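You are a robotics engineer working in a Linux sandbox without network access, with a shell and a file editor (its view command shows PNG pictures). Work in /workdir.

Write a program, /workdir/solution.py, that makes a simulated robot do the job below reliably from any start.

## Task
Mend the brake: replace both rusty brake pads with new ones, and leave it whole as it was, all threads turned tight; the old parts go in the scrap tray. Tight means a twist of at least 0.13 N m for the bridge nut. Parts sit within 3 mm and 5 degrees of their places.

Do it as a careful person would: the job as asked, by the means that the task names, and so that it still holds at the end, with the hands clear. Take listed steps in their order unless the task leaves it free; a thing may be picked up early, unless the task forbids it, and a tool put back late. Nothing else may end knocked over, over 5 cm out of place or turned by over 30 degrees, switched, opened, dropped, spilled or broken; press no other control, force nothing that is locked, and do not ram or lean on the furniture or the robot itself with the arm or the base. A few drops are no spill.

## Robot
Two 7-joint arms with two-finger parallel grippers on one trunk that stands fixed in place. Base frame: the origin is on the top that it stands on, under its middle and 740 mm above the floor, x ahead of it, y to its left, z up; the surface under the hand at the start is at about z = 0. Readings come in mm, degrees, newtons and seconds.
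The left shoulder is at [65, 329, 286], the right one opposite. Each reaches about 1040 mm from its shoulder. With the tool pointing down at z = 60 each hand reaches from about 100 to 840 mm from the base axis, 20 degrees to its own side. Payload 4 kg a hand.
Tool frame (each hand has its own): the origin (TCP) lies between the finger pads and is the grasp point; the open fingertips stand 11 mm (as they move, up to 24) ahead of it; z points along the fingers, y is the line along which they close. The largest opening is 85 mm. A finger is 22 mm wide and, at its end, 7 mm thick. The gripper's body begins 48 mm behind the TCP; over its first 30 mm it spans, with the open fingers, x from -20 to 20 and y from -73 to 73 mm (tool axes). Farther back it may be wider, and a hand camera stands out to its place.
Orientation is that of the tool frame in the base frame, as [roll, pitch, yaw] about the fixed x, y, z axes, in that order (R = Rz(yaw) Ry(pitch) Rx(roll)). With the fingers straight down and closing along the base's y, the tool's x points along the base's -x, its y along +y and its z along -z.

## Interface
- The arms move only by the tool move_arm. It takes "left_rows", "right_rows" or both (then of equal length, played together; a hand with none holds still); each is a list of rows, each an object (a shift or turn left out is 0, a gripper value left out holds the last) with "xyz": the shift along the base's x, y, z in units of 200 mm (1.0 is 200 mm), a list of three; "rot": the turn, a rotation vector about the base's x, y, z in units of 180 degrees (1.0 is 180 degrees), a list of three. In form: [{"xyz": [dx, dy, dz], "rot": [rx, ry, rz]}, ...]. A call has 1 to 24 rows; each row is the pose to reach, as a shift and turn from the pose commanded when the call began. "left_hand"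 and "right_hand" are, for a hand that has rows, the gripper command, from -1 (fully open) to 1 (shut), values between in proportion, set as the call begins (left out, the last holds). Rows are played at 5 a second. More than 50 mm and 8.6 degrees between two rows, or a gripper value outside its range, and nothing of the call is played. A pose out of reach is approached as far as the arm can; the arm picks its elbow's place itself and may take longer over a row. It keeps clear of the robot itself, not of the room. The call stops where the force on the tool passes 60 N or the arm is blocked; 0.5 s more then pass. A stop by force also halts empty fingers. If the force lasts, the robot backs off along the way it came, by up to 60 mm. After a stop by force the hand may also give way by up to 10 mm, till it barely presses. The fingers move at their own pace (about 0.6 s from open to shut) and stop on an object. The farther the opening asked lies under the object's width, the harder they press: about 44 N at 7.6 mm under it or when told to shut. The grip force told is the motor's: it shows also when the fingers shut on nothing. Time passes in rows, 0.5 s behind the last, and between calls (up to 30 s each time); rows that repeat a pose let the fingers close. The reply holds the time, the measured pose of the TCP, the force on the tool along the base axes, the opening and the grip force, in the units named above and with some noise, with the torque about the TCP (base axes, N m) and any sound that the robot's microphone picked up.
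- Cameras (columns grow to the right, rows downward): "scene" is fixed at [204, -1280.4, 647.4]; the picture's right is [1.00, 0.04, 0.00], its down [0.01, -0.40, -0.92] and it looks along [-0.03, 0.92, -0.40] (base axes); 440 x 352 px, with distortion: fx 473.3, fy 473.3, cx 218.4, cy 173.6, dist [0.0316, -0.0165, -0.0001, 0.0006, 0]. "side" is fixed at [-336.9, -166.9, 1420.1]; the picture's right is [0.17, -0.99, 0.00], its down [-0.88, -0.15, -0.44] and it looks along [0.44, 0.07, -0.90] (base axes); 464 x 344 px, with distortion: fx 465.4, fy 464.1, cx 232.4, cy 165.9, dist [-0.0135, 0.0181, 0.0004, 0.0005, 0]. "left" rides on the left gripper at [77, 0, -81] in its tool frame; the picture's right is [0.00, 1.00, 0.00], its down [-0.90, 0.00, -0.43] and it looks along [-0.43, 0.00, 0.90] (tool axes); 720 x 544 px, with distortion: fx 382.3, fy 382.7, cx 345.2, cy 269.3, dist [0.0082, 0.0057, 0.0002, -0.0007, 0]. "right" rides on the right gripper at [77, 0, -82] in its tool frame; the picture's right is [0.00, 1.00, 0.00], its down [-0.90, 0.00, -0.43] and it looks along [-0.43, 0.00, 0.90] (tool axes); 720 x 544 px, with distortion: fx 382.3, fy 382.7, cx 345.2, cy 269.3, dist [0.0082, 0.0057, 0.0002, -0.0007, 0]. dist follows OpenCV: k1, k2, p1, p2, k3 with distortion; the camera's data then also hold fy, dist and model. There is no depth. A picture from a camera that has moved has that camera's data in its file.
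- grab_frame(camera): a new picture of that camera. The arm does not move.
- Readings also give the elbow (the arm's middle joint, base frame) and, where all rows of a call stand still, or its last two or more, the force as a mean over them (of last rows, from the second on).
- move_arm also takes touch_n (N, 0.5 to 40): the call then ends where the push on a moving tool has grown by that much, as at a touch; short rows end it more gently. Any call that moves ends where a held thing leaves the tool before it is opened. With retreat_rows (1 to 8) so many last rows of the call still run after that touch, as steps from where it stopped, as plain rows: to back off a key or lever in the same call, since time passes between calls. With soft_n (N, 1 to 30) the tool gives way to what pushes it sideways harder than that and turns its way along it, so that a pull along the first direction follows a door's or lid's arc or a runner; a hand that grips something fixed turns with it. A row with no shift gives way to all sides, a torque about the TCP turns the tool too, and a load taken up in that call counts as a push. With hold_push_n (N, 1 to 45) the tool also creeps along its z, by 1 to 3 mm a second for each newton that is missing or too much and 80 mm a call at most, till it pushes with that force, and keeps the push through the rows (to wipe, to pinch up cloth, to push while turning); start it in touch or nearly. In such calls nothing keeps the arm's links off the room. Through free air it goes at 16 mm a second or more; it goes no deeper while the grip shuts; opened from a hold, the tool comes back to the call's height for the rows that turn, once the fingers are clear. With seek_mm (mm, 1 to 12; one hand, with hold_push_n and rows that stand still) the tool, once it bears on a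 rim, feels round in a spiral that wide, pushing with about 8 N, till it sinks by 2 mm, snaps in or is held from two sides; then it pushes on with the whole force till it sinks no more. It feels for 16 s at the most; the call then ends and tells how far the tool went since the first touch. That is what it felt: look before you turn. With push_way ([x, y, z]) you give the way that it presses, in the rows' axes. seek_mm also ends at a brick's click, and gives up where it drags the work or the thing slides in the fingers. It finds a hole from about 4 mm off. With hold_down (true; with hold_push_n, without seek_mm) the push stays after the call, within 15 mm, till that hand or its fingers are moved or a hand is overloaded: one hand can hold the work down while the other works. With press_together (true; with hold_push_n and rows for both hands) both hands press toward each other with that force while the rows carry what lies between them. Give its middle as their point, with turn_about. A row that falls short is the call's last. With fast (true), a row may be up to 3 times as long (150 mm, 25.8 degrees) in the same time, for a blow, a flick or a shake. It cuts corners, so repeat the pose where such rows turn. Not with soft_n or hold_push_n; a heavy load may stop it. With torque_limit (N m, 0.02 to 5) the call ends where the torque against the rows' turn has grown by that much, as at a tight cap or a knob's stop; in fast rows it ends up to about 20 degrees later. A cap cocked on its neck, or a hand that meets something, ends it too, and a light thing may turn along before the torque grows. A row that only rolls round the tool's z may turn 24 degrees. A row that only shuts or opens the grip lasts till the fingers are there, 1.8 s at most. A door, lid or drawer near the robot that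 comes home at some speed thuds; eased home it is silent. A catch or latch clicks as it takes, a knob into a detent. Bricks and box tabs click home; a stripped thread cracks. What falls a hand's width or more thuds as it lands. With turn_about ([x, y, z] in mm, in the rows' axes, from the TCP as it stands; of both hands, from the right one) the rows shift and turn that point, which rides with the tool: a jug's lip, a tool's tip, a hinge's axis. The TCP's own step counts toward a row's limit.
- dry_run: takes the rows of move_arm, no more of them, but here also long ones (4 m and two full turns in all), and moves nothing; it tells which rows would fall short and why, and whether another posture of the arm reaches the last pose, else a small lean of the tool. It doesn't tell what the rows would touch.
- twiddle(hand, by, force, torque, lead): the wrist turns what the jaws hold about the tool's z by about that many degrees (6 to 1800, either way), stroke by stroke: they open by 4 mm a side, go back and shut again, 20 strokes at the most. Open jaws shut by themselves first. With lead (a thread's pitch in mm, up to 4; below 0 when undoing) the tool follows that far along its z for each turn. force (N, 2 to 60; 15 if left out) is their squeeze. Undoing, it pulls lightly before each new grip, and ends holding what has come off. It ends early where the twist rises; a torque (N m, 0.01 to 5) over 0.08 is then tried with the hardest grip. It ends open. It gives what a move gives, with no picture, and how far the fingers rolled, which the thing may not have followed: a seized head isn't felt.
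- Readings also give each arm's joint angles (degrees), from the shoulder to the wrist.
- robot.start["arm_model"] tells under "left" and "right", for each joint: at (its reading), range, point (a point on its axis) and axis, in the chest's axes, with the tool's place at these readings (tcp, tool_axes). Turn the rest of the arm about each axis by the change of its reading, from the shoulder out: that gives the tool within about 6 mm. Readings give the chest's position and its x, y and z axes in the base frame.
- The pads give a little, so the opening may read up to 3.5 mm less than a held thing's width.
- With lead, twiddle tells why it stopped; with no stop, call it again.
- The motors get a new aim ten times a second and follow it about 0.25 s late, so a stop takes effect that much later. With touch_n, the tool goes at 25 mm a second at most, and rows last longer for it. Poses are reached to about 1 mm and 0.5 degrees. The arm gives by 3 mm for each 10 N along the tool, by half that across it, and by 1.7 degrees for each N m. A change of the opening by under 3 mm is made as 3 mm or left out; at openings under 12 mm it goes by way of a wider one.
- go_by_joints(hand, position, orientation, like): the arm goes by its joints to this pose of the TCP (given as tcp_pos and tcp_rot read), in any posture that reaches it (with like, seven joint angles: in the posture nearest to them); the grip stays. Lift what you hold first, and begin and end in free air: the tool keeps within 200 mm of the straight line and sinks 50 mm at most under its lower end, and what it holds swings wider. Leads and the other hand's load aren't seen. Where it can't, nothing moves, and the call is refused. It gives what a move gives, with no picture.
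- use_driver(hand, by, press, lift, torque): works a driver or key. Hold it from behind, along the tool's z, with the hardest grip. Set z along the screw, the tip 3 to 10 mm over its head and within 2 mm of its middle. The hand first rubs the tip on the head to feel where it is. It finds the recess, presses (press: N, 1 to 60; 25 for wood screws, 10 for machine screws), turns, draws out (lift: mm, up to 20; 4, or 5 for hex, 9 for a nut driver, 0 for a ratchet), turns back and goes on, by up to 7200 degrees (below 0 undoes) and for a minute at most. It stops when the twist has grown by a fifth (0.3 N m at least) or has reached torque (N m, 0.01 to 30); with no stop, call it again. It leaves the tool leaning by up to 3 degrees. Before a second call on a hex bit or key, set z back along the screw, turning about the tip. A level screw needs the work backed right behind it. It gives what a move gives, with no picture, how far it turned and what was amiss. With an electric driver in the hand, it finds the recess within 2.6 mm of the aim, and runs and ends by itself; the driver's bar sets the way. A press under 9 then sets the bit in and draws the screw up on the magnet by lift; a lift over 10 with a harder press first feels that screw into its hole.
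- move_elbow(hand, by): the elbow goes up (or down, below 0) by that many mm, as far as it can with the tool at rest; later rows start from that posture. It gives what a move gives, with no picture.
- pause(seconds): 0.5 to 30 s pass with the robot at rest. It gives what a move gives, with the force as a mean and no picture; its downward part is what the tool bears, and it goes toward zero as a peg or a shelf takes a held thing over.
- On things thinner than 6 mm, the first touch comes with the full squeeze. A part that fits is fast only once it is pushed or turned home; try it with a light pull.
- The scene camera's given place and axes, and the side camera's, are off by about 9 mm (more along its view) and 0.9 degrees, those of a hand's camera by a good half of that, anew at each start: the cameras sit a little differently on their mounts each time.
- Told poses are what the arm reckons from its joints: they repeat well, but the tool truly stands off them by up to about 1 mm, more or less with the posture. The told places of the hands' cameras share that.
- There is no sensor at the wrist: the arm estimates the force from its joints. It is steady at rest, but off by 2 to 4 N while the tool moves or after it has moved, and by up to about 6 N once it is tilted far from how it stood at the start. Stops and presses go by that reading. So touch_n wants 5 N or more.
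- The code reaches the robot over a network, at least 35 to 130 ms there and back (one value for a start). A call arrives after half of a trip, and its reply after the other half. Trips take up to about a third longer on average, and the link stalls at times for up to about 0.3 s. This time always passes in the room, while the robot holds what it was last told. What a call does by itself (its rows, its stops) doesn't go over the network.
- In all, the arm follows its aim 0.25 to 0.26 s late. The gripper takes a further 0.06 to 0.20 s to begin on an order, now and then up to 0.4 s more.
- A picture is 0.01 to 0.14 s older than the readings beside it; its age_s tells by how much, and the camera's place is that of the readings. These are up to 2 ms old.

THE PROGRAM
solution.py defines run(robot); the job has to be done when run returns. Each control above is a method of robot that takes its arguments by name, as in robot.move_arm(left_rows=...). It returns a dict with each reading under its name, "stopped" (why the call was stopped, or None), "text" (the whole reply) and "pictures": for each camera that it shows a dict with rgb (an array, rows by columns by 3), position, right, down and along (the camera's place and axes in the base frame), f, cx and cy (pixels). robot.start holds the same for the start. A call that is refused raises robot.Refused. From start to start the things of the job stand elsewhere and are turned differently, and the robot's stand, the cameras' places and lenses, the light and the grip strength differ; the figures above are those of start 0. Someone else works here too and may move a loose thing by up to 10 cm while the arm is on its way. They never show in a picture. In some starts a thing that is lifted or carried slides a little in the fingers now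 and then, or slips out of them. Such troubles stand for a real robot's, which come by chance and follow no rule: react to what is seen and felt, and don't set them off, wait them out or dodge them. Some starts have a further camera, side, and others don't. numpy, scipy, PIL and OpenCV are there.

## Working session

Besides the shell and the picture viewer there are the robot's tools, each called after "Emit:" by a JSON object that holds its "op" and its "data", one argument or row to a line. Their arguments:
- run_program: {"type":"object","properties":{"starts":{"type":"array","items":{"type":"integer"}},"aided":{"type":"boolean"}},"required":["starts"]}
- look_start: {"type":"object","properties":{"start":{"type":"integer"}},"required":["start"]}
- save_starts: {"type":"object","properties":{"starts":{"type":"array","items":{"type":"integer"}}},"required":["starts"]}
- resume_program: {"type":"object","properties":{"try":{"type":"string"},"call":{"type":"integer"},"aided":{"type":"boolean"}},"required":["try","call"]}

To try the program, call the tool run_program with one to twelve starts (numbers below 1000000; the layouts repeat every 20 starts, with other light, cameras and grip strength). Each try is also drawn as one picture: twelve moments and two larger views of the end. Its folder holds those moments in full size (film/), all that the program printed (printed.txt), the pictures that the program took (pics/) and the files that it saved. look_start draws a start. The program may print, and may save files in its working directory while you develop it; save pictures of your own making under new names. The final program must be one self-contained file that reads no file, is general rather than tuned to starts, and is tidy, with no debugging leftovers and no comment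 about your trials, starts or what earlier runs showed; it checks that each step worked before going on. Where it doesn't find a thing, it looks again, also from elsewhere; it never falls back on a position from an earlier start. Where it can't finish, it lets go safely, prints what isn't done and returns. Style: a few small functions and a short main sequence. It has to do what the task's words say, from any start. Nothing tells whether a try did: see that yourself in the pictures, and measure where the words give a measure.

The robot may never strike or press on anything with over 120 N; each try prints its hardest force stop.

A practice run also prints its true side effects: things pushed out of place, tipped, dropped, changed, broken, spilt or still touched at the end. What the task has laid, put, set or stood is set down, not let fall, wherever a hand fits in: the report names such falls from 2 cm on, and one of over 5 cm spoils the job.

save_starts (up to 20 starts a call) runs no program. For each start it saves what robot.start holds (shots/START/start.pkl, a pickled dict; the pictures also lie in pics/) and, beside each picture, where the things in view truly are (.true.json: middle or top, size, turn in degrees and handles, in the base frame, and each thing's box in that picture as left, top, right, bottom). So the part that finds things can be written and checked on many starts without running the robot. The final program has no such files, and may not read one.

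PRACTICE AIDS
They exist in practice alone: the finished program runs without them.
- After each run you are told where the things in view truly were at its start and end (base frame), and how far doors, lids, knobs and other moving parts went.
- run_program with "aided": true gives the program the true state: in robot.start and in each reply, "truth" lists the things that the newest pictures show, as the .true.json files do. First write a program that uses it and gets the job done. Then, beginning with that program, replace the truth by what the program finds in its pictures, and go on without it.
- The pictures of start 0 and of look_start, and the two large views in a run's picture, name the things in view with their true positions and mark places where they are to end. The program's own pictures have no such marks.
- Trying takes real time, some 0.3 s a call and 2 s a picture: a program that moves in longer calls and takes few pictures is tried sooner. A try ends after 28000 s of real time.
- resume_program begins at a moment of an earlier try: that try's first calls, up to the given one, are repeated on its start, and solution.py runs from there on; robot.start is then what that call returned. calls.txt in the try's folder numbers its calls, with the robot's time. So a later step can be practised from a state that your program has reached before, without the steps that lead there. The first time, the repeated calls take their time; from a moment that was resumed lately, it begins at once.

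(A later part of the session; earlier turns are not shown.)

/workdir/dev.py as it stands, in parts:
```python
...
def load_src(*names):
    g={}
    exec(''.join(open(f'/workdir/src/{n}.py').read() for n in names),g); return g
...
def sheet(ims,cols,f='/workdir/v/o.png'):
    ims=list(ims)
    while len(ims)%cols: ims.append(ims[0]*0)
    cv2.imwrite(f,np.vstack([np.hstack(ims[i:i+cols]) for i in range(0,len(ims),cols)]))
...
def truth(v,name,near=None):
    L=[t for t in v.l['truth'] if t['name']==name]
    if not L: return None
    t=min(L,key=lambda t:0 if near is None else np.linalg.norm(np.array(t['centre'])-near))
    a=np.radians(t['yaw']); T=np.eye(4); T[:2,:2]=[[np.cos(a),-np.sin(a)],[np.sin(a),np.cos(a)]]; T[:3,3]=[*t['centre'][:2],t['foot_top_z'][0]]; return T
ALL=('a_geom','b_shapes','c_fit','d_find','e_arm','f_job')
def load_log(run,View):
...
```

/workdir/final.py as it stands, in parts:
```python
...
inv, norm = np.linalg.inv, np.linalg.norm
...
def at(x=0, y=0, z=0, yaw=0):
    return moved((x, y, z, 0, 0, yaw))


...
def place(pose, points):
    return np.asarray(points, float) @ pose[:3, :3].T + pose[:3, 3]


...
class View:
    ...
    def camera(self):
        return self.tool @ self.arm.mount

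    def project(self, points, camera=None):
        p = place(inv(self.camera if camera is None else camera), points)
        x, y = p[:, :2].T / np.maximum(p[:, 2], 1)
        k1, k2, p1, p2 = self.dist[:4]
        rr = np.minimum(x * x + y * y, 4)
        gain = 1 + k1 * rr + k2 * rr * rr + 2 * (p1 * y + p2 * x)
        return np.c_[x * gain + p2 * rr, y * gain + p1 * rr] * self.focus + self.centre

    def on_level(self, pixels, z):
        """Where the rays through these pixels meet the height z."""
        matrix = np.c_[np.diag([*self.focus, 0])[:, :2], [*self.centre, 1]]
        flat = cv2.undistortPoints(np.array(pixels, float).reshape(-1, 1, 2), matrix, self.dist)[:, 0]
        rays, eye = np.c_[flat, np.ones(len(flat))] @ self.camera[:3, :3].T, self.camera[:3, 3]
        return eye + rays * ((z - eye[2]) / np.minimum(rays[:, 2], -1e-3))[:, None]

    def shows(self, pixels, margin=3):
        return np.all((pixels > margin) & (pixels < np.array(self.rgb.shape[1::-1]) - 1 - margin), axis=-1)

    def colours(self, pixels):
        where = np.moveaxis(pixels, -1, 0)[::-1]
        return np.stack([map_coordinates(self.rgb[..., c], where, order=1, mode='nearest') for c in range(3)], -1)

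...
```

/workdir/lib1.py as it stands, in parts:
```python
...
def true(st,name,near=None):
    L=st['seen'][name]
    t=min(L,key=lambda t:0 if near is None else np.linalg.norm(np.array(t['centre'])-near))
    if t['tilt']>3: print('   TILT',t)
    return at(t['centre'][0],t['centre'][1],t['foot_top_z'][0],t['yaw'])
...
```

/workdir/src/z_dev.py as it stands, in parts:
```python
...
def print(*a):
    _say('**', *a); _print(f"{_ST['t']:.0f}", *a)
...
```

View /workdir/runs/014_start13/film.png

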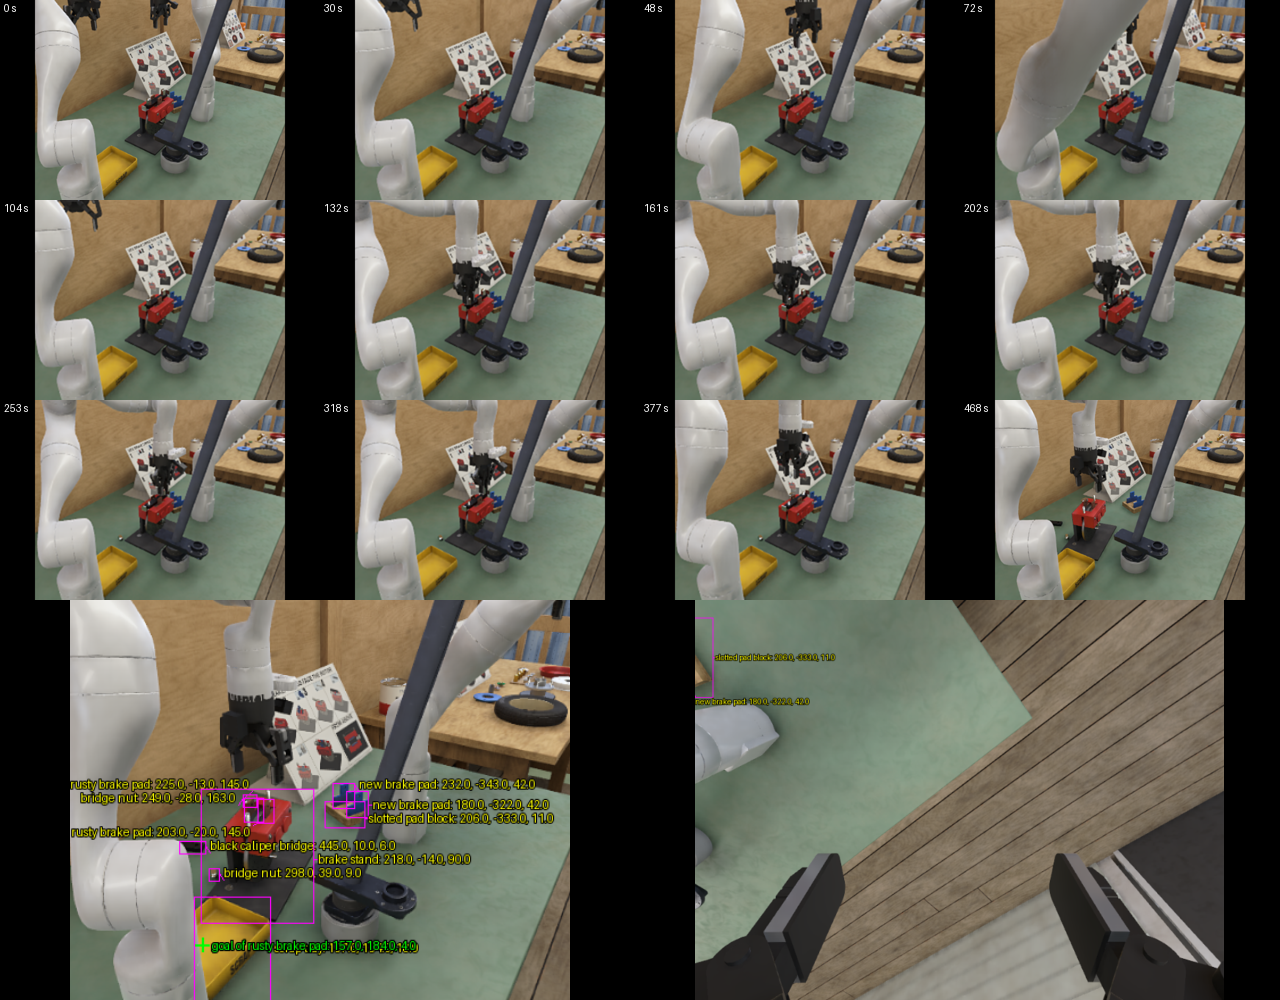

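```bash
cd /workdir && cat > t8.py <<'E'
from dev import *
G=load_src(*ALL)
name=sys.argv[1]; ims=[]
for run in ['014_start%d'%s for s in (0,5,6,10,13,14,15)]:
    L,V=load_log(run,G['View']); done={}
    for l in L['views']:
        t=l['tag'] or ''
        if not t.startswith('fallen '+name): continue
        k=done[t]=done.get(t,0)+1
        if k not in (1,3): continue
        c=np.array(list(map(float,t.split()[-3:]))); v=V[l['n']]; p=v.project([c])[0]
        r=float(sys.argv[2])*382/np.linalg.norm(c-v.camera[:3,3])
        im=cv2.resize(cv2.getRectSubPix(np.ascontiguousarray(v.raw[...,::-1]),(int(2*r),int(2*r)),tuple(map(float,p))),(int(sys.argv[3]),)*2,interpolation=cv2.INTER_CUBIC)
        cv2.putText(im,f"{run[9:]} #{l['n']} z{l['T'][2,3]:.0f}",(3,14),0,.45,(0,255,255),1); ims.append(im)
sheet(ims,1280//int(sys.argv[3]))
E
python3 t8.py "bridge nut" 45 213
```

```text
(no output)
```

View /workdir/v/o.png

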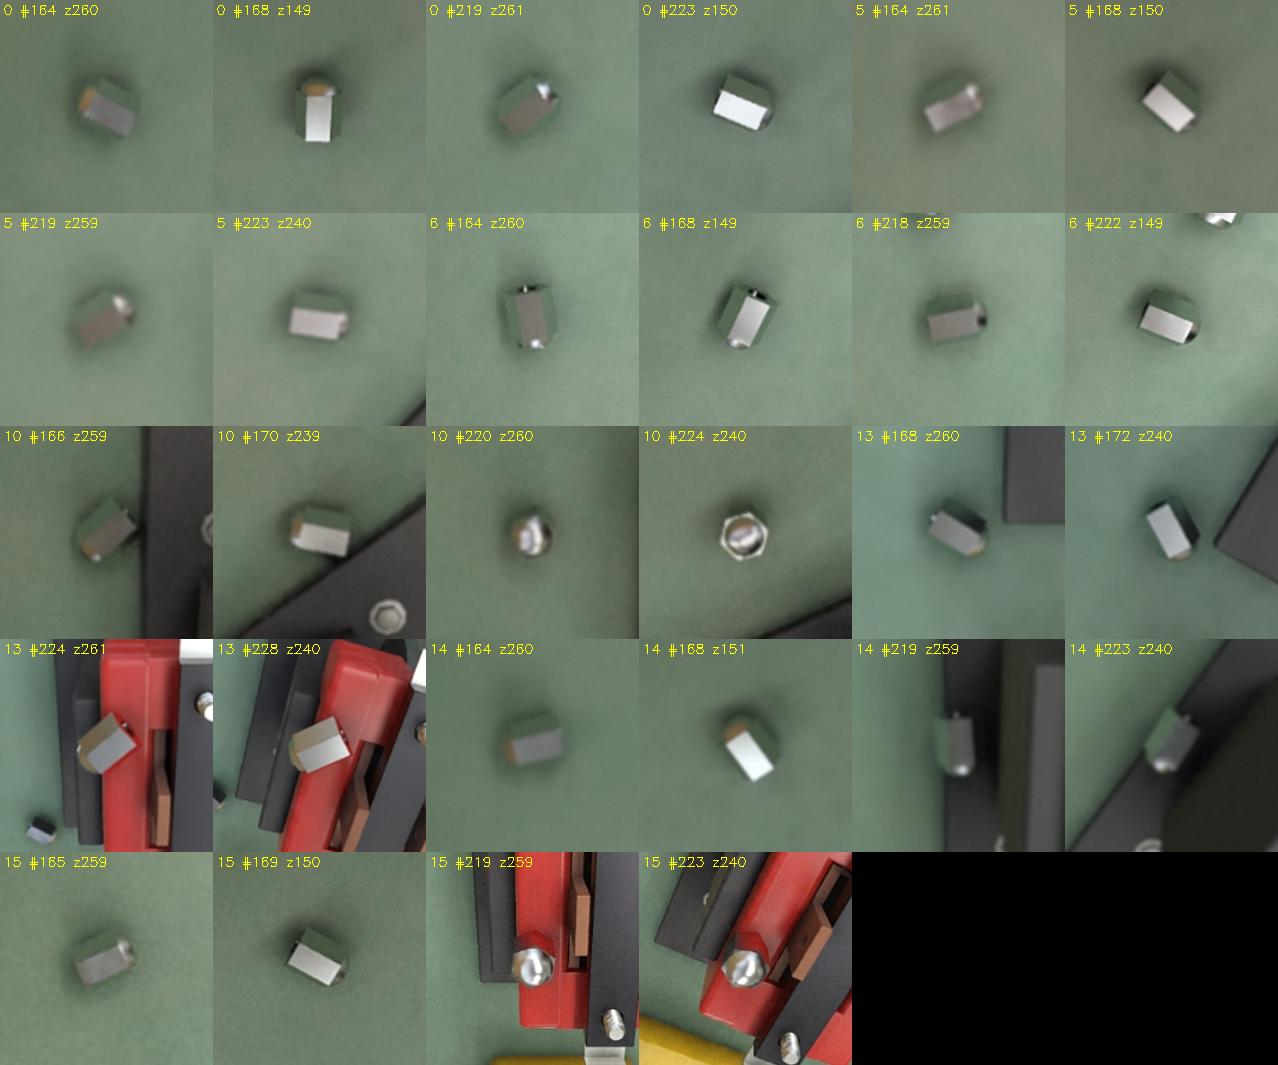

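```bash
cd /workdir && python3 t8.py "rusty" 70 160 && cp v/o.png v/a.png && python3 t8.py "new" 70 160 && cp v/o.png v/b.png && python3 t8.py "pad ret" 95 160 && cp v/o.png v/c.png && python3 t8.py "black" 85 160 && python3 -c "
import cv2,numpy as np
cv2.imwrite('v/o.png',np.vstack([cv2.imread(f'v/{n}.png') for n in 'abco']))"
```

```text
(no output)
```

View /workdir/v/o.png

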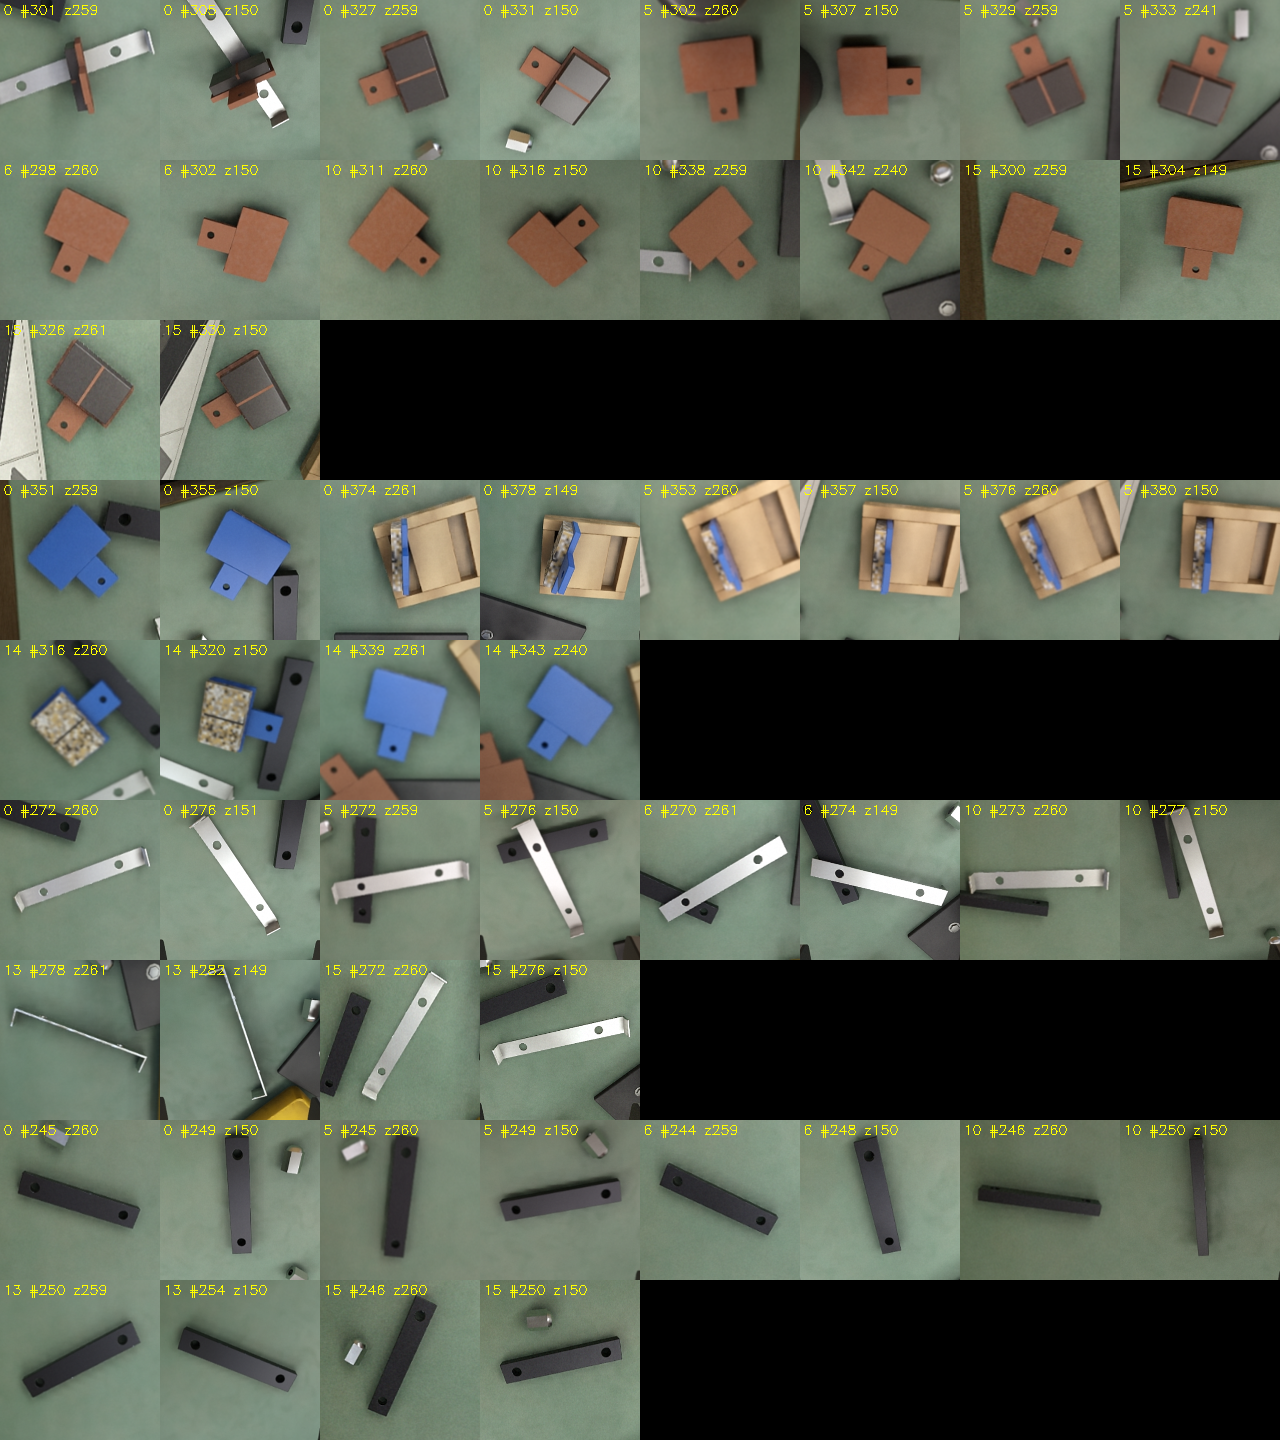

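```bash
cd /workdir && cat > t9.py <<'E'
from dev import *
G=load_src(*ALL); place=G['place']; inv=np.linalg.inv
ims=[]
for run,n in (('014_start10',164),('014_start14',217),('014_start13',246),('014_start5',217)):
    L,V=load_log(run,G['View']); v=V[n]; S=truth(v,'brake stand')
    im=np.ascontiguousarray(v.raw[...,::-1]).copy()
    if S is not None:
        for s in G['STAND']:
            cv2.polylines(im,[cv2.convexHull(v.project(place(S,s.points)).round().astype(np.int32))],True,(255,255,0),1)
    ims.append(cv2.resize(im,(640,484),interpolation=cv2.INTER_AREA))
sheet(ims,2)
for s in range(20):
    T={}
    for f in glob.glob(f'shots/{s}/pics/*.true.json')+glob.glob(f'shots/{s}/*.true.json'):
        J=json.load(open(f)); J=J if isinstance(J,list) else J.get('things',J)
        for t in J: T[t['name']]=t
    b=T.get('brake stand')
    if not b: print(s,list(T)); continue
    P=G['at'](*b['centre'][:2],0,b['yaw'])
    print(s,b['centre'][:2],b['yaw'],*[f"{k[:12]} {place(inv(P),t['centre']).round()[:2]} {G['wrap'](t['yaw']-b['yaw']):.0f}" for k,t in T.items() if k in('brake leaflet','black spin-on filter','caliper paint can','slotted pad block')])
print({k:t['size'] for k,t in T.items()})
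E
python3 t9.py
```

```text
Traceback (most recent call last):
  File "/workdir/t9.py", line 5, in <module>
    L,V=load_log(run,G['View']); v=V[n]; S=truth(v,'brake stand')
                                   ~^^^
  File "/workdir/dev.py", line 96, in __missing__
    l,f=V[n]; a=FakeArm(); a.mount=l['mount']; a.pose=l['T']; a.opening=l['w']; a.calibrated=True
        ~^^^
KeyError: 246
```

View /workdir/v/o.png

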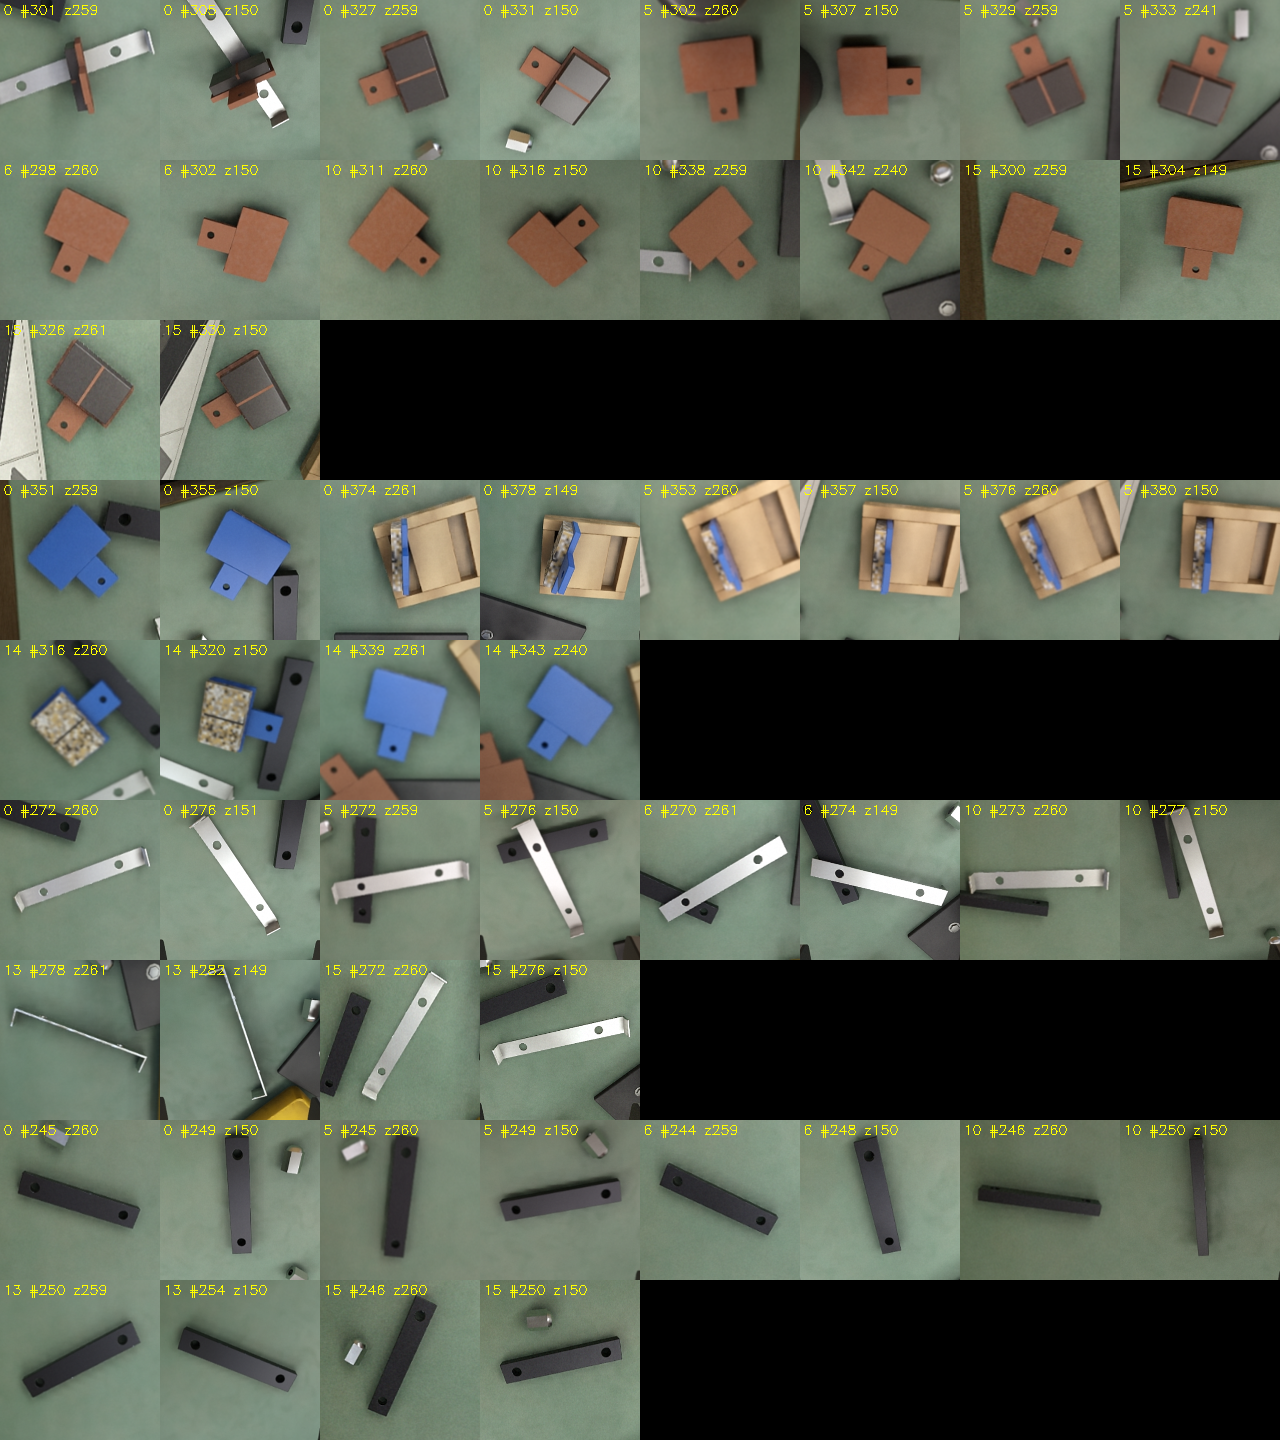

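```bash
cd /workdir && sed -i "s/('014_start10',164),('014_start14',217),('014_start13',246),('014_start5',217)/('014_start10',164),('014_start14',217),('014_start13',286),('014_start15',324)/" t9.py && python3 t9.py
```

```text
0 [255.0, 50.0] -90.0 slotted pad  [193. -36.] 22 black spin-o [-420.  345.] 0
1 [155.0, -100.0] -90.0 brake leafle [395. 308.] 1 slotted pad  [243.  99.] -22
2 [255.0, 100.0] -90.0 brake leafle [242. 271.] 7 slotted pad  [260. -33.] 6 black spin-o [-420.  345.] 0
3 [205.0, 50.0] -90.0 brake leafle [302. 276.] 0 slotted pad  [300.   5.] -13 black spin-o [-420.  345.] 0
4 [322.0, -102.0] -45.0 slotted pad  [ 223. -103.] -24
5 [255.0, 50.0] -90.0 slotted pad  [246.  65.] 23
6 [205.0, -50.0] -90.0 brake leafle [384. 209.] -6
7 [205.0, 50.0] -90.0 black spin-o [-420.  345.] 0 caliper pain [-550.  325.] 0
8 [255.0, 100.0] -90.0 brake leafle [246. 269.] 9 slotted pad  [234. -48.] 30
9 [322.0, -102.0] -45.0
10 [355.0, 100.0] -90.0 brake leafle [343. 196.] 2 slotted pad  [ 252. -127.] 16
11 [205.0, -100.0] -90.0 brake leafle [318. 273.] 1 slotted pad  [194.  71.] -2
12 [205.0, -50.0] -90.0 brake leafle [401. 299.] 0 slotted pad  [198.  93.] -14 black spin-o [-420.  345.] 0
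13 [155.0, -100.0] -90.0 brake leafle [403. 280.] 5 slotted pad  [233.  51.] -21
14 [205.0, 50.0] -90.0 black spin-o [-420.  345.] 0 caliper pain [-550.  325.] 0 brake leafle [283. 284.] -2
15 [205.0, -50.0] -90.0 brake leafle [291. 237.] 3 slotted pad  [233. -22.] 2
16 [205.0, -50.0] -90.0 brake leafle [359. 275.] -2 slotted pad  [254.  84.] -15
17 [205.0, -50.0] -90.0 brake leafle [307. 306.] 1 slotted pad  [282.  63.] 0 black spin-o [-420.  345.] 0
18 [205.0, 50.0] -90.0 black spin-o [-420.  345.] 0 caliper pain [-550.  325.] 0 brake leafle [342. 279.] 0 slotted pad  [195. -73.] -28
19 [322.0, -102.0] -45.0 brake leafle [305. 231.] -3 slotted pad  [204. -37.] 31
{'new brake pad': [60.0, 14.0, 68.0], 'pad retainer clip': [156.0, 20.0, 20.0], 'black caliper bridge': [124.0, 22.0, 12.0], 'bridge nut': [17.0, 20.0, 24.0], 'rusty brake pad': [60.0, 14.0, 68.0], 'scrap': [164.0, 124.0], 'brake leaflet': [420.0, 193.0, 265.0], 'brake stand': [220.0, 150.0, 180.0], 'slotted pad block': [84.0, 96.0, 22.0]}
```

View /workdir/v/o.png

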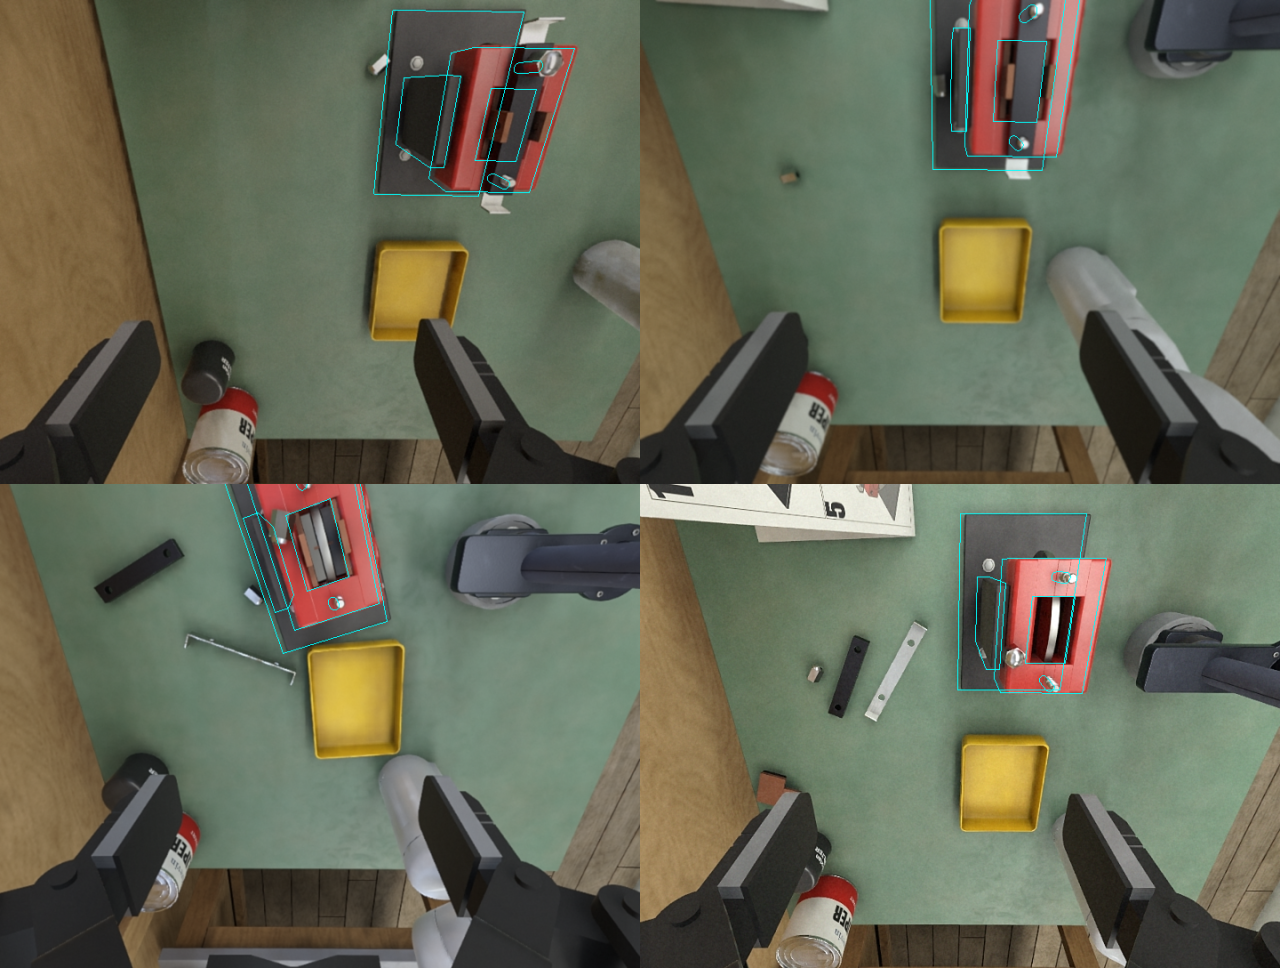

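```bash
cd /workdir && cp -r src src_v1 && cat > t10.py <<'E'
from dev import *
G=load_src(*ALL); place=G['place']; at=G['at']
def col(v,P,pts):
    px=v.project(place(P,pts)); ok=v.shows(px)
    return np.median(v.colours(px[ok]),0) if ok.any() else np.full(3,np.nan)
def fmt(c): return f"{c[1]:3.0f} {c[0]/c[1]:.2f} {c[2]/c[1]:.2f}"
print('g r/g b/g: table | caliper | plate | bridge | clip | rust tab top')
for run in sorted(glob.glob('runs/013_*')):
    run=run[5:]; L,V=load_log(run,G['View'])
    f=[f for f in L['fits'] if f['name']=='brake' and f['q']>.6][8]; v=V[f['n']]; S=f['pose']
    r,g,b=np.moveaxis(v.rgb,-1,0); m=(r/g<.96)&(b/g<.98)&(g>50)
    print(run,fmt(np.median(v.rgb[m],0)),'|',*[fmt(col(v,S,p))+' |' for p in ([(x,y,154) for x in (-30,0,30) for y in (-28,28)],[(x,y,7.5) for x in(-100,100) for y in (-60,70)],[(x,0,168) for x in (-20,0,20)],[(x,0,156) for x in (-70,70)],[(x,y,179) for x in (-6,6) for y in (-16.5,16.5)])])
for run,n in (('0',327),('5',302),('6',298),('10',311),('15',300),('15',326)):
    L,V=load_log('014_start'+run,G['View']); v=V[n]; c=np.array(list(map(float,v.l['tag'].split()[-3:]))); p=v.project([c])[0].astype(int)
    w=v.rgb[p[1]-35:p[1]+35,p[0]-35:p[0]+35].reshape(-1,3); w=w[w[:,0]>1.25*w[:,1]]; print(run,fmt(np.median(w,0)),np.percentile(w[:,0]/w[:,1],[5,95]),np.percentile(w[:,2]/w[:,1],[5,95]))
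ims=[]
for run,ns in (('0',(166,168,170)),('6',(166,168,170)),('15',(167,169,171))):
    L,V=load_log('014_start'+run,G['View'])
    for n in ns:
        v=V[n]; c=np.array(list(map(float,v.l['tag'].split()[-3:])))
        t=[t for t in v.l['truth'] if t['name']=='bridge nut' and t['tilt']][0]
        g=np.mgrid[-20:20:.1,-20:20:.1,0:1].reshape(3,-1).T+(0,0,13)
        im=v.colours(v.project(place(at(c[0],c[1],0,t['yaw']),g))).reshape(400,400,3).astype(np.uint8)[...,::-1].copy()
        for k in range(0,400,50): im[k,:6]=255; im[:6,k]=255
        ims.append(im)
sheet(ims[:6],3)
L,V=load_log('014_start10',G['View']); v=V[164]; S=truth(v,'brake stand'); print(place(np.linalg.inv(S),v.on_level([(417*1.125,63*1.125),(404*1.125,156*1.125)],12)))
E
python3 t10.py
```

```text
g r/g b/g: table | caliper | plate | bridge | clip | rust tab top
013_start10 118 0.88 0.82 |  61 2.74 0.96 |  76 1.04 0.95 |  40 1.02 1.13 | 131 1.00 1.01 |  98 1.49 0.74 |
013_start11 136 0.86 0.87 |  88 2.28 0.98 |  90 1.03 1.01 |  57 1.00 1.11 | 178 1.00 1.01 | 116 1.45 0.79 |
013_start13 112 0.83 0.86 |  73 2.34 1.05 |  59 1.00 1.06 |  49 0.93 1.23 | 160 0.94 1.08 | 102 1.42 0.81 |
013_start14 116 0.83 0.85 |  70 2.47 0.98 |  78 0.99 0.99 |  45 0.95 1.12 | 145 0.95 1.01 | 103 1.43 0.77 |
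013_start15 145 0.86 0.85 |  87 2.44 0.96 |  96 1.01 0.98 |  58 0.95 1.08 | 178 0.98 1.00 | 130 1.43 0.78 |
013_start2 148 0.89 0.84 |  74 2.76 0.88 |  91 1.10 0.96 |  46 1.05 1.06 | 148 1.04 0.96 | 117 1.50 0.76 |
013_start3 118 0.91 0.79 |  63 2.85 0.90 |  80 1.09 0.90 |  39 1.06 1.11 | 129 1.01 0.99 | 101 1.53 0.72 |
013_start4 153 0.87 0.88 |  75 2.73 0.94 |  65 1.74 1.00 |  55 1.02 1.08 | 173 1.02 0.98 | 121 1.46 0.79 |
013_start6 129 0.86 0.86 |  64 2.96 0.96 |  91 1.01 1.00 |  43 0.99 1.14 | 122 0.97 1.06 | 106 1.47 0.78 |
013_start7 127 0.84 0.87 |  87 2.20 0.96 |  87 0.99 1.03 |  58 0.99 1.09 | 175 0.98 0.99 | 119 1.41 0.80 |
013_start8 113 0.90 0.82 |  58 2.85 0.97 |  73 1.09 0.95 |  37 1.02 1.12 | 118 1.01 1.02 |  93 1.53 0.74 |
013_start9 125 0.86 0.85 |  62 2.73 0.92 |  59 1.54 0.92 |  45 1.01 1.07 | 146 1.00 0.97 | 101 1.47 0.76 |
0  98 1.42 0.79 [1.28 1.52] [0.77 0.88]
5  81 1.62 0.74 [1.47 1.67] [0.72 0.77]
6 106 1.49 0.77 [1.38 1.53] [0.75 0.79]
10  96 1.53 0.72 [1.41 1.57] [0.7  0.75]
15  84 1.55 0.72 [1.41 1.6 ] [0.69 0.75]
15 112 1.39 0.78 [1.26 1.48] [0.76 0.86]
[[ 56.27  45.45  12.  ]
 [-55.19  45.66  12.  ]]
```

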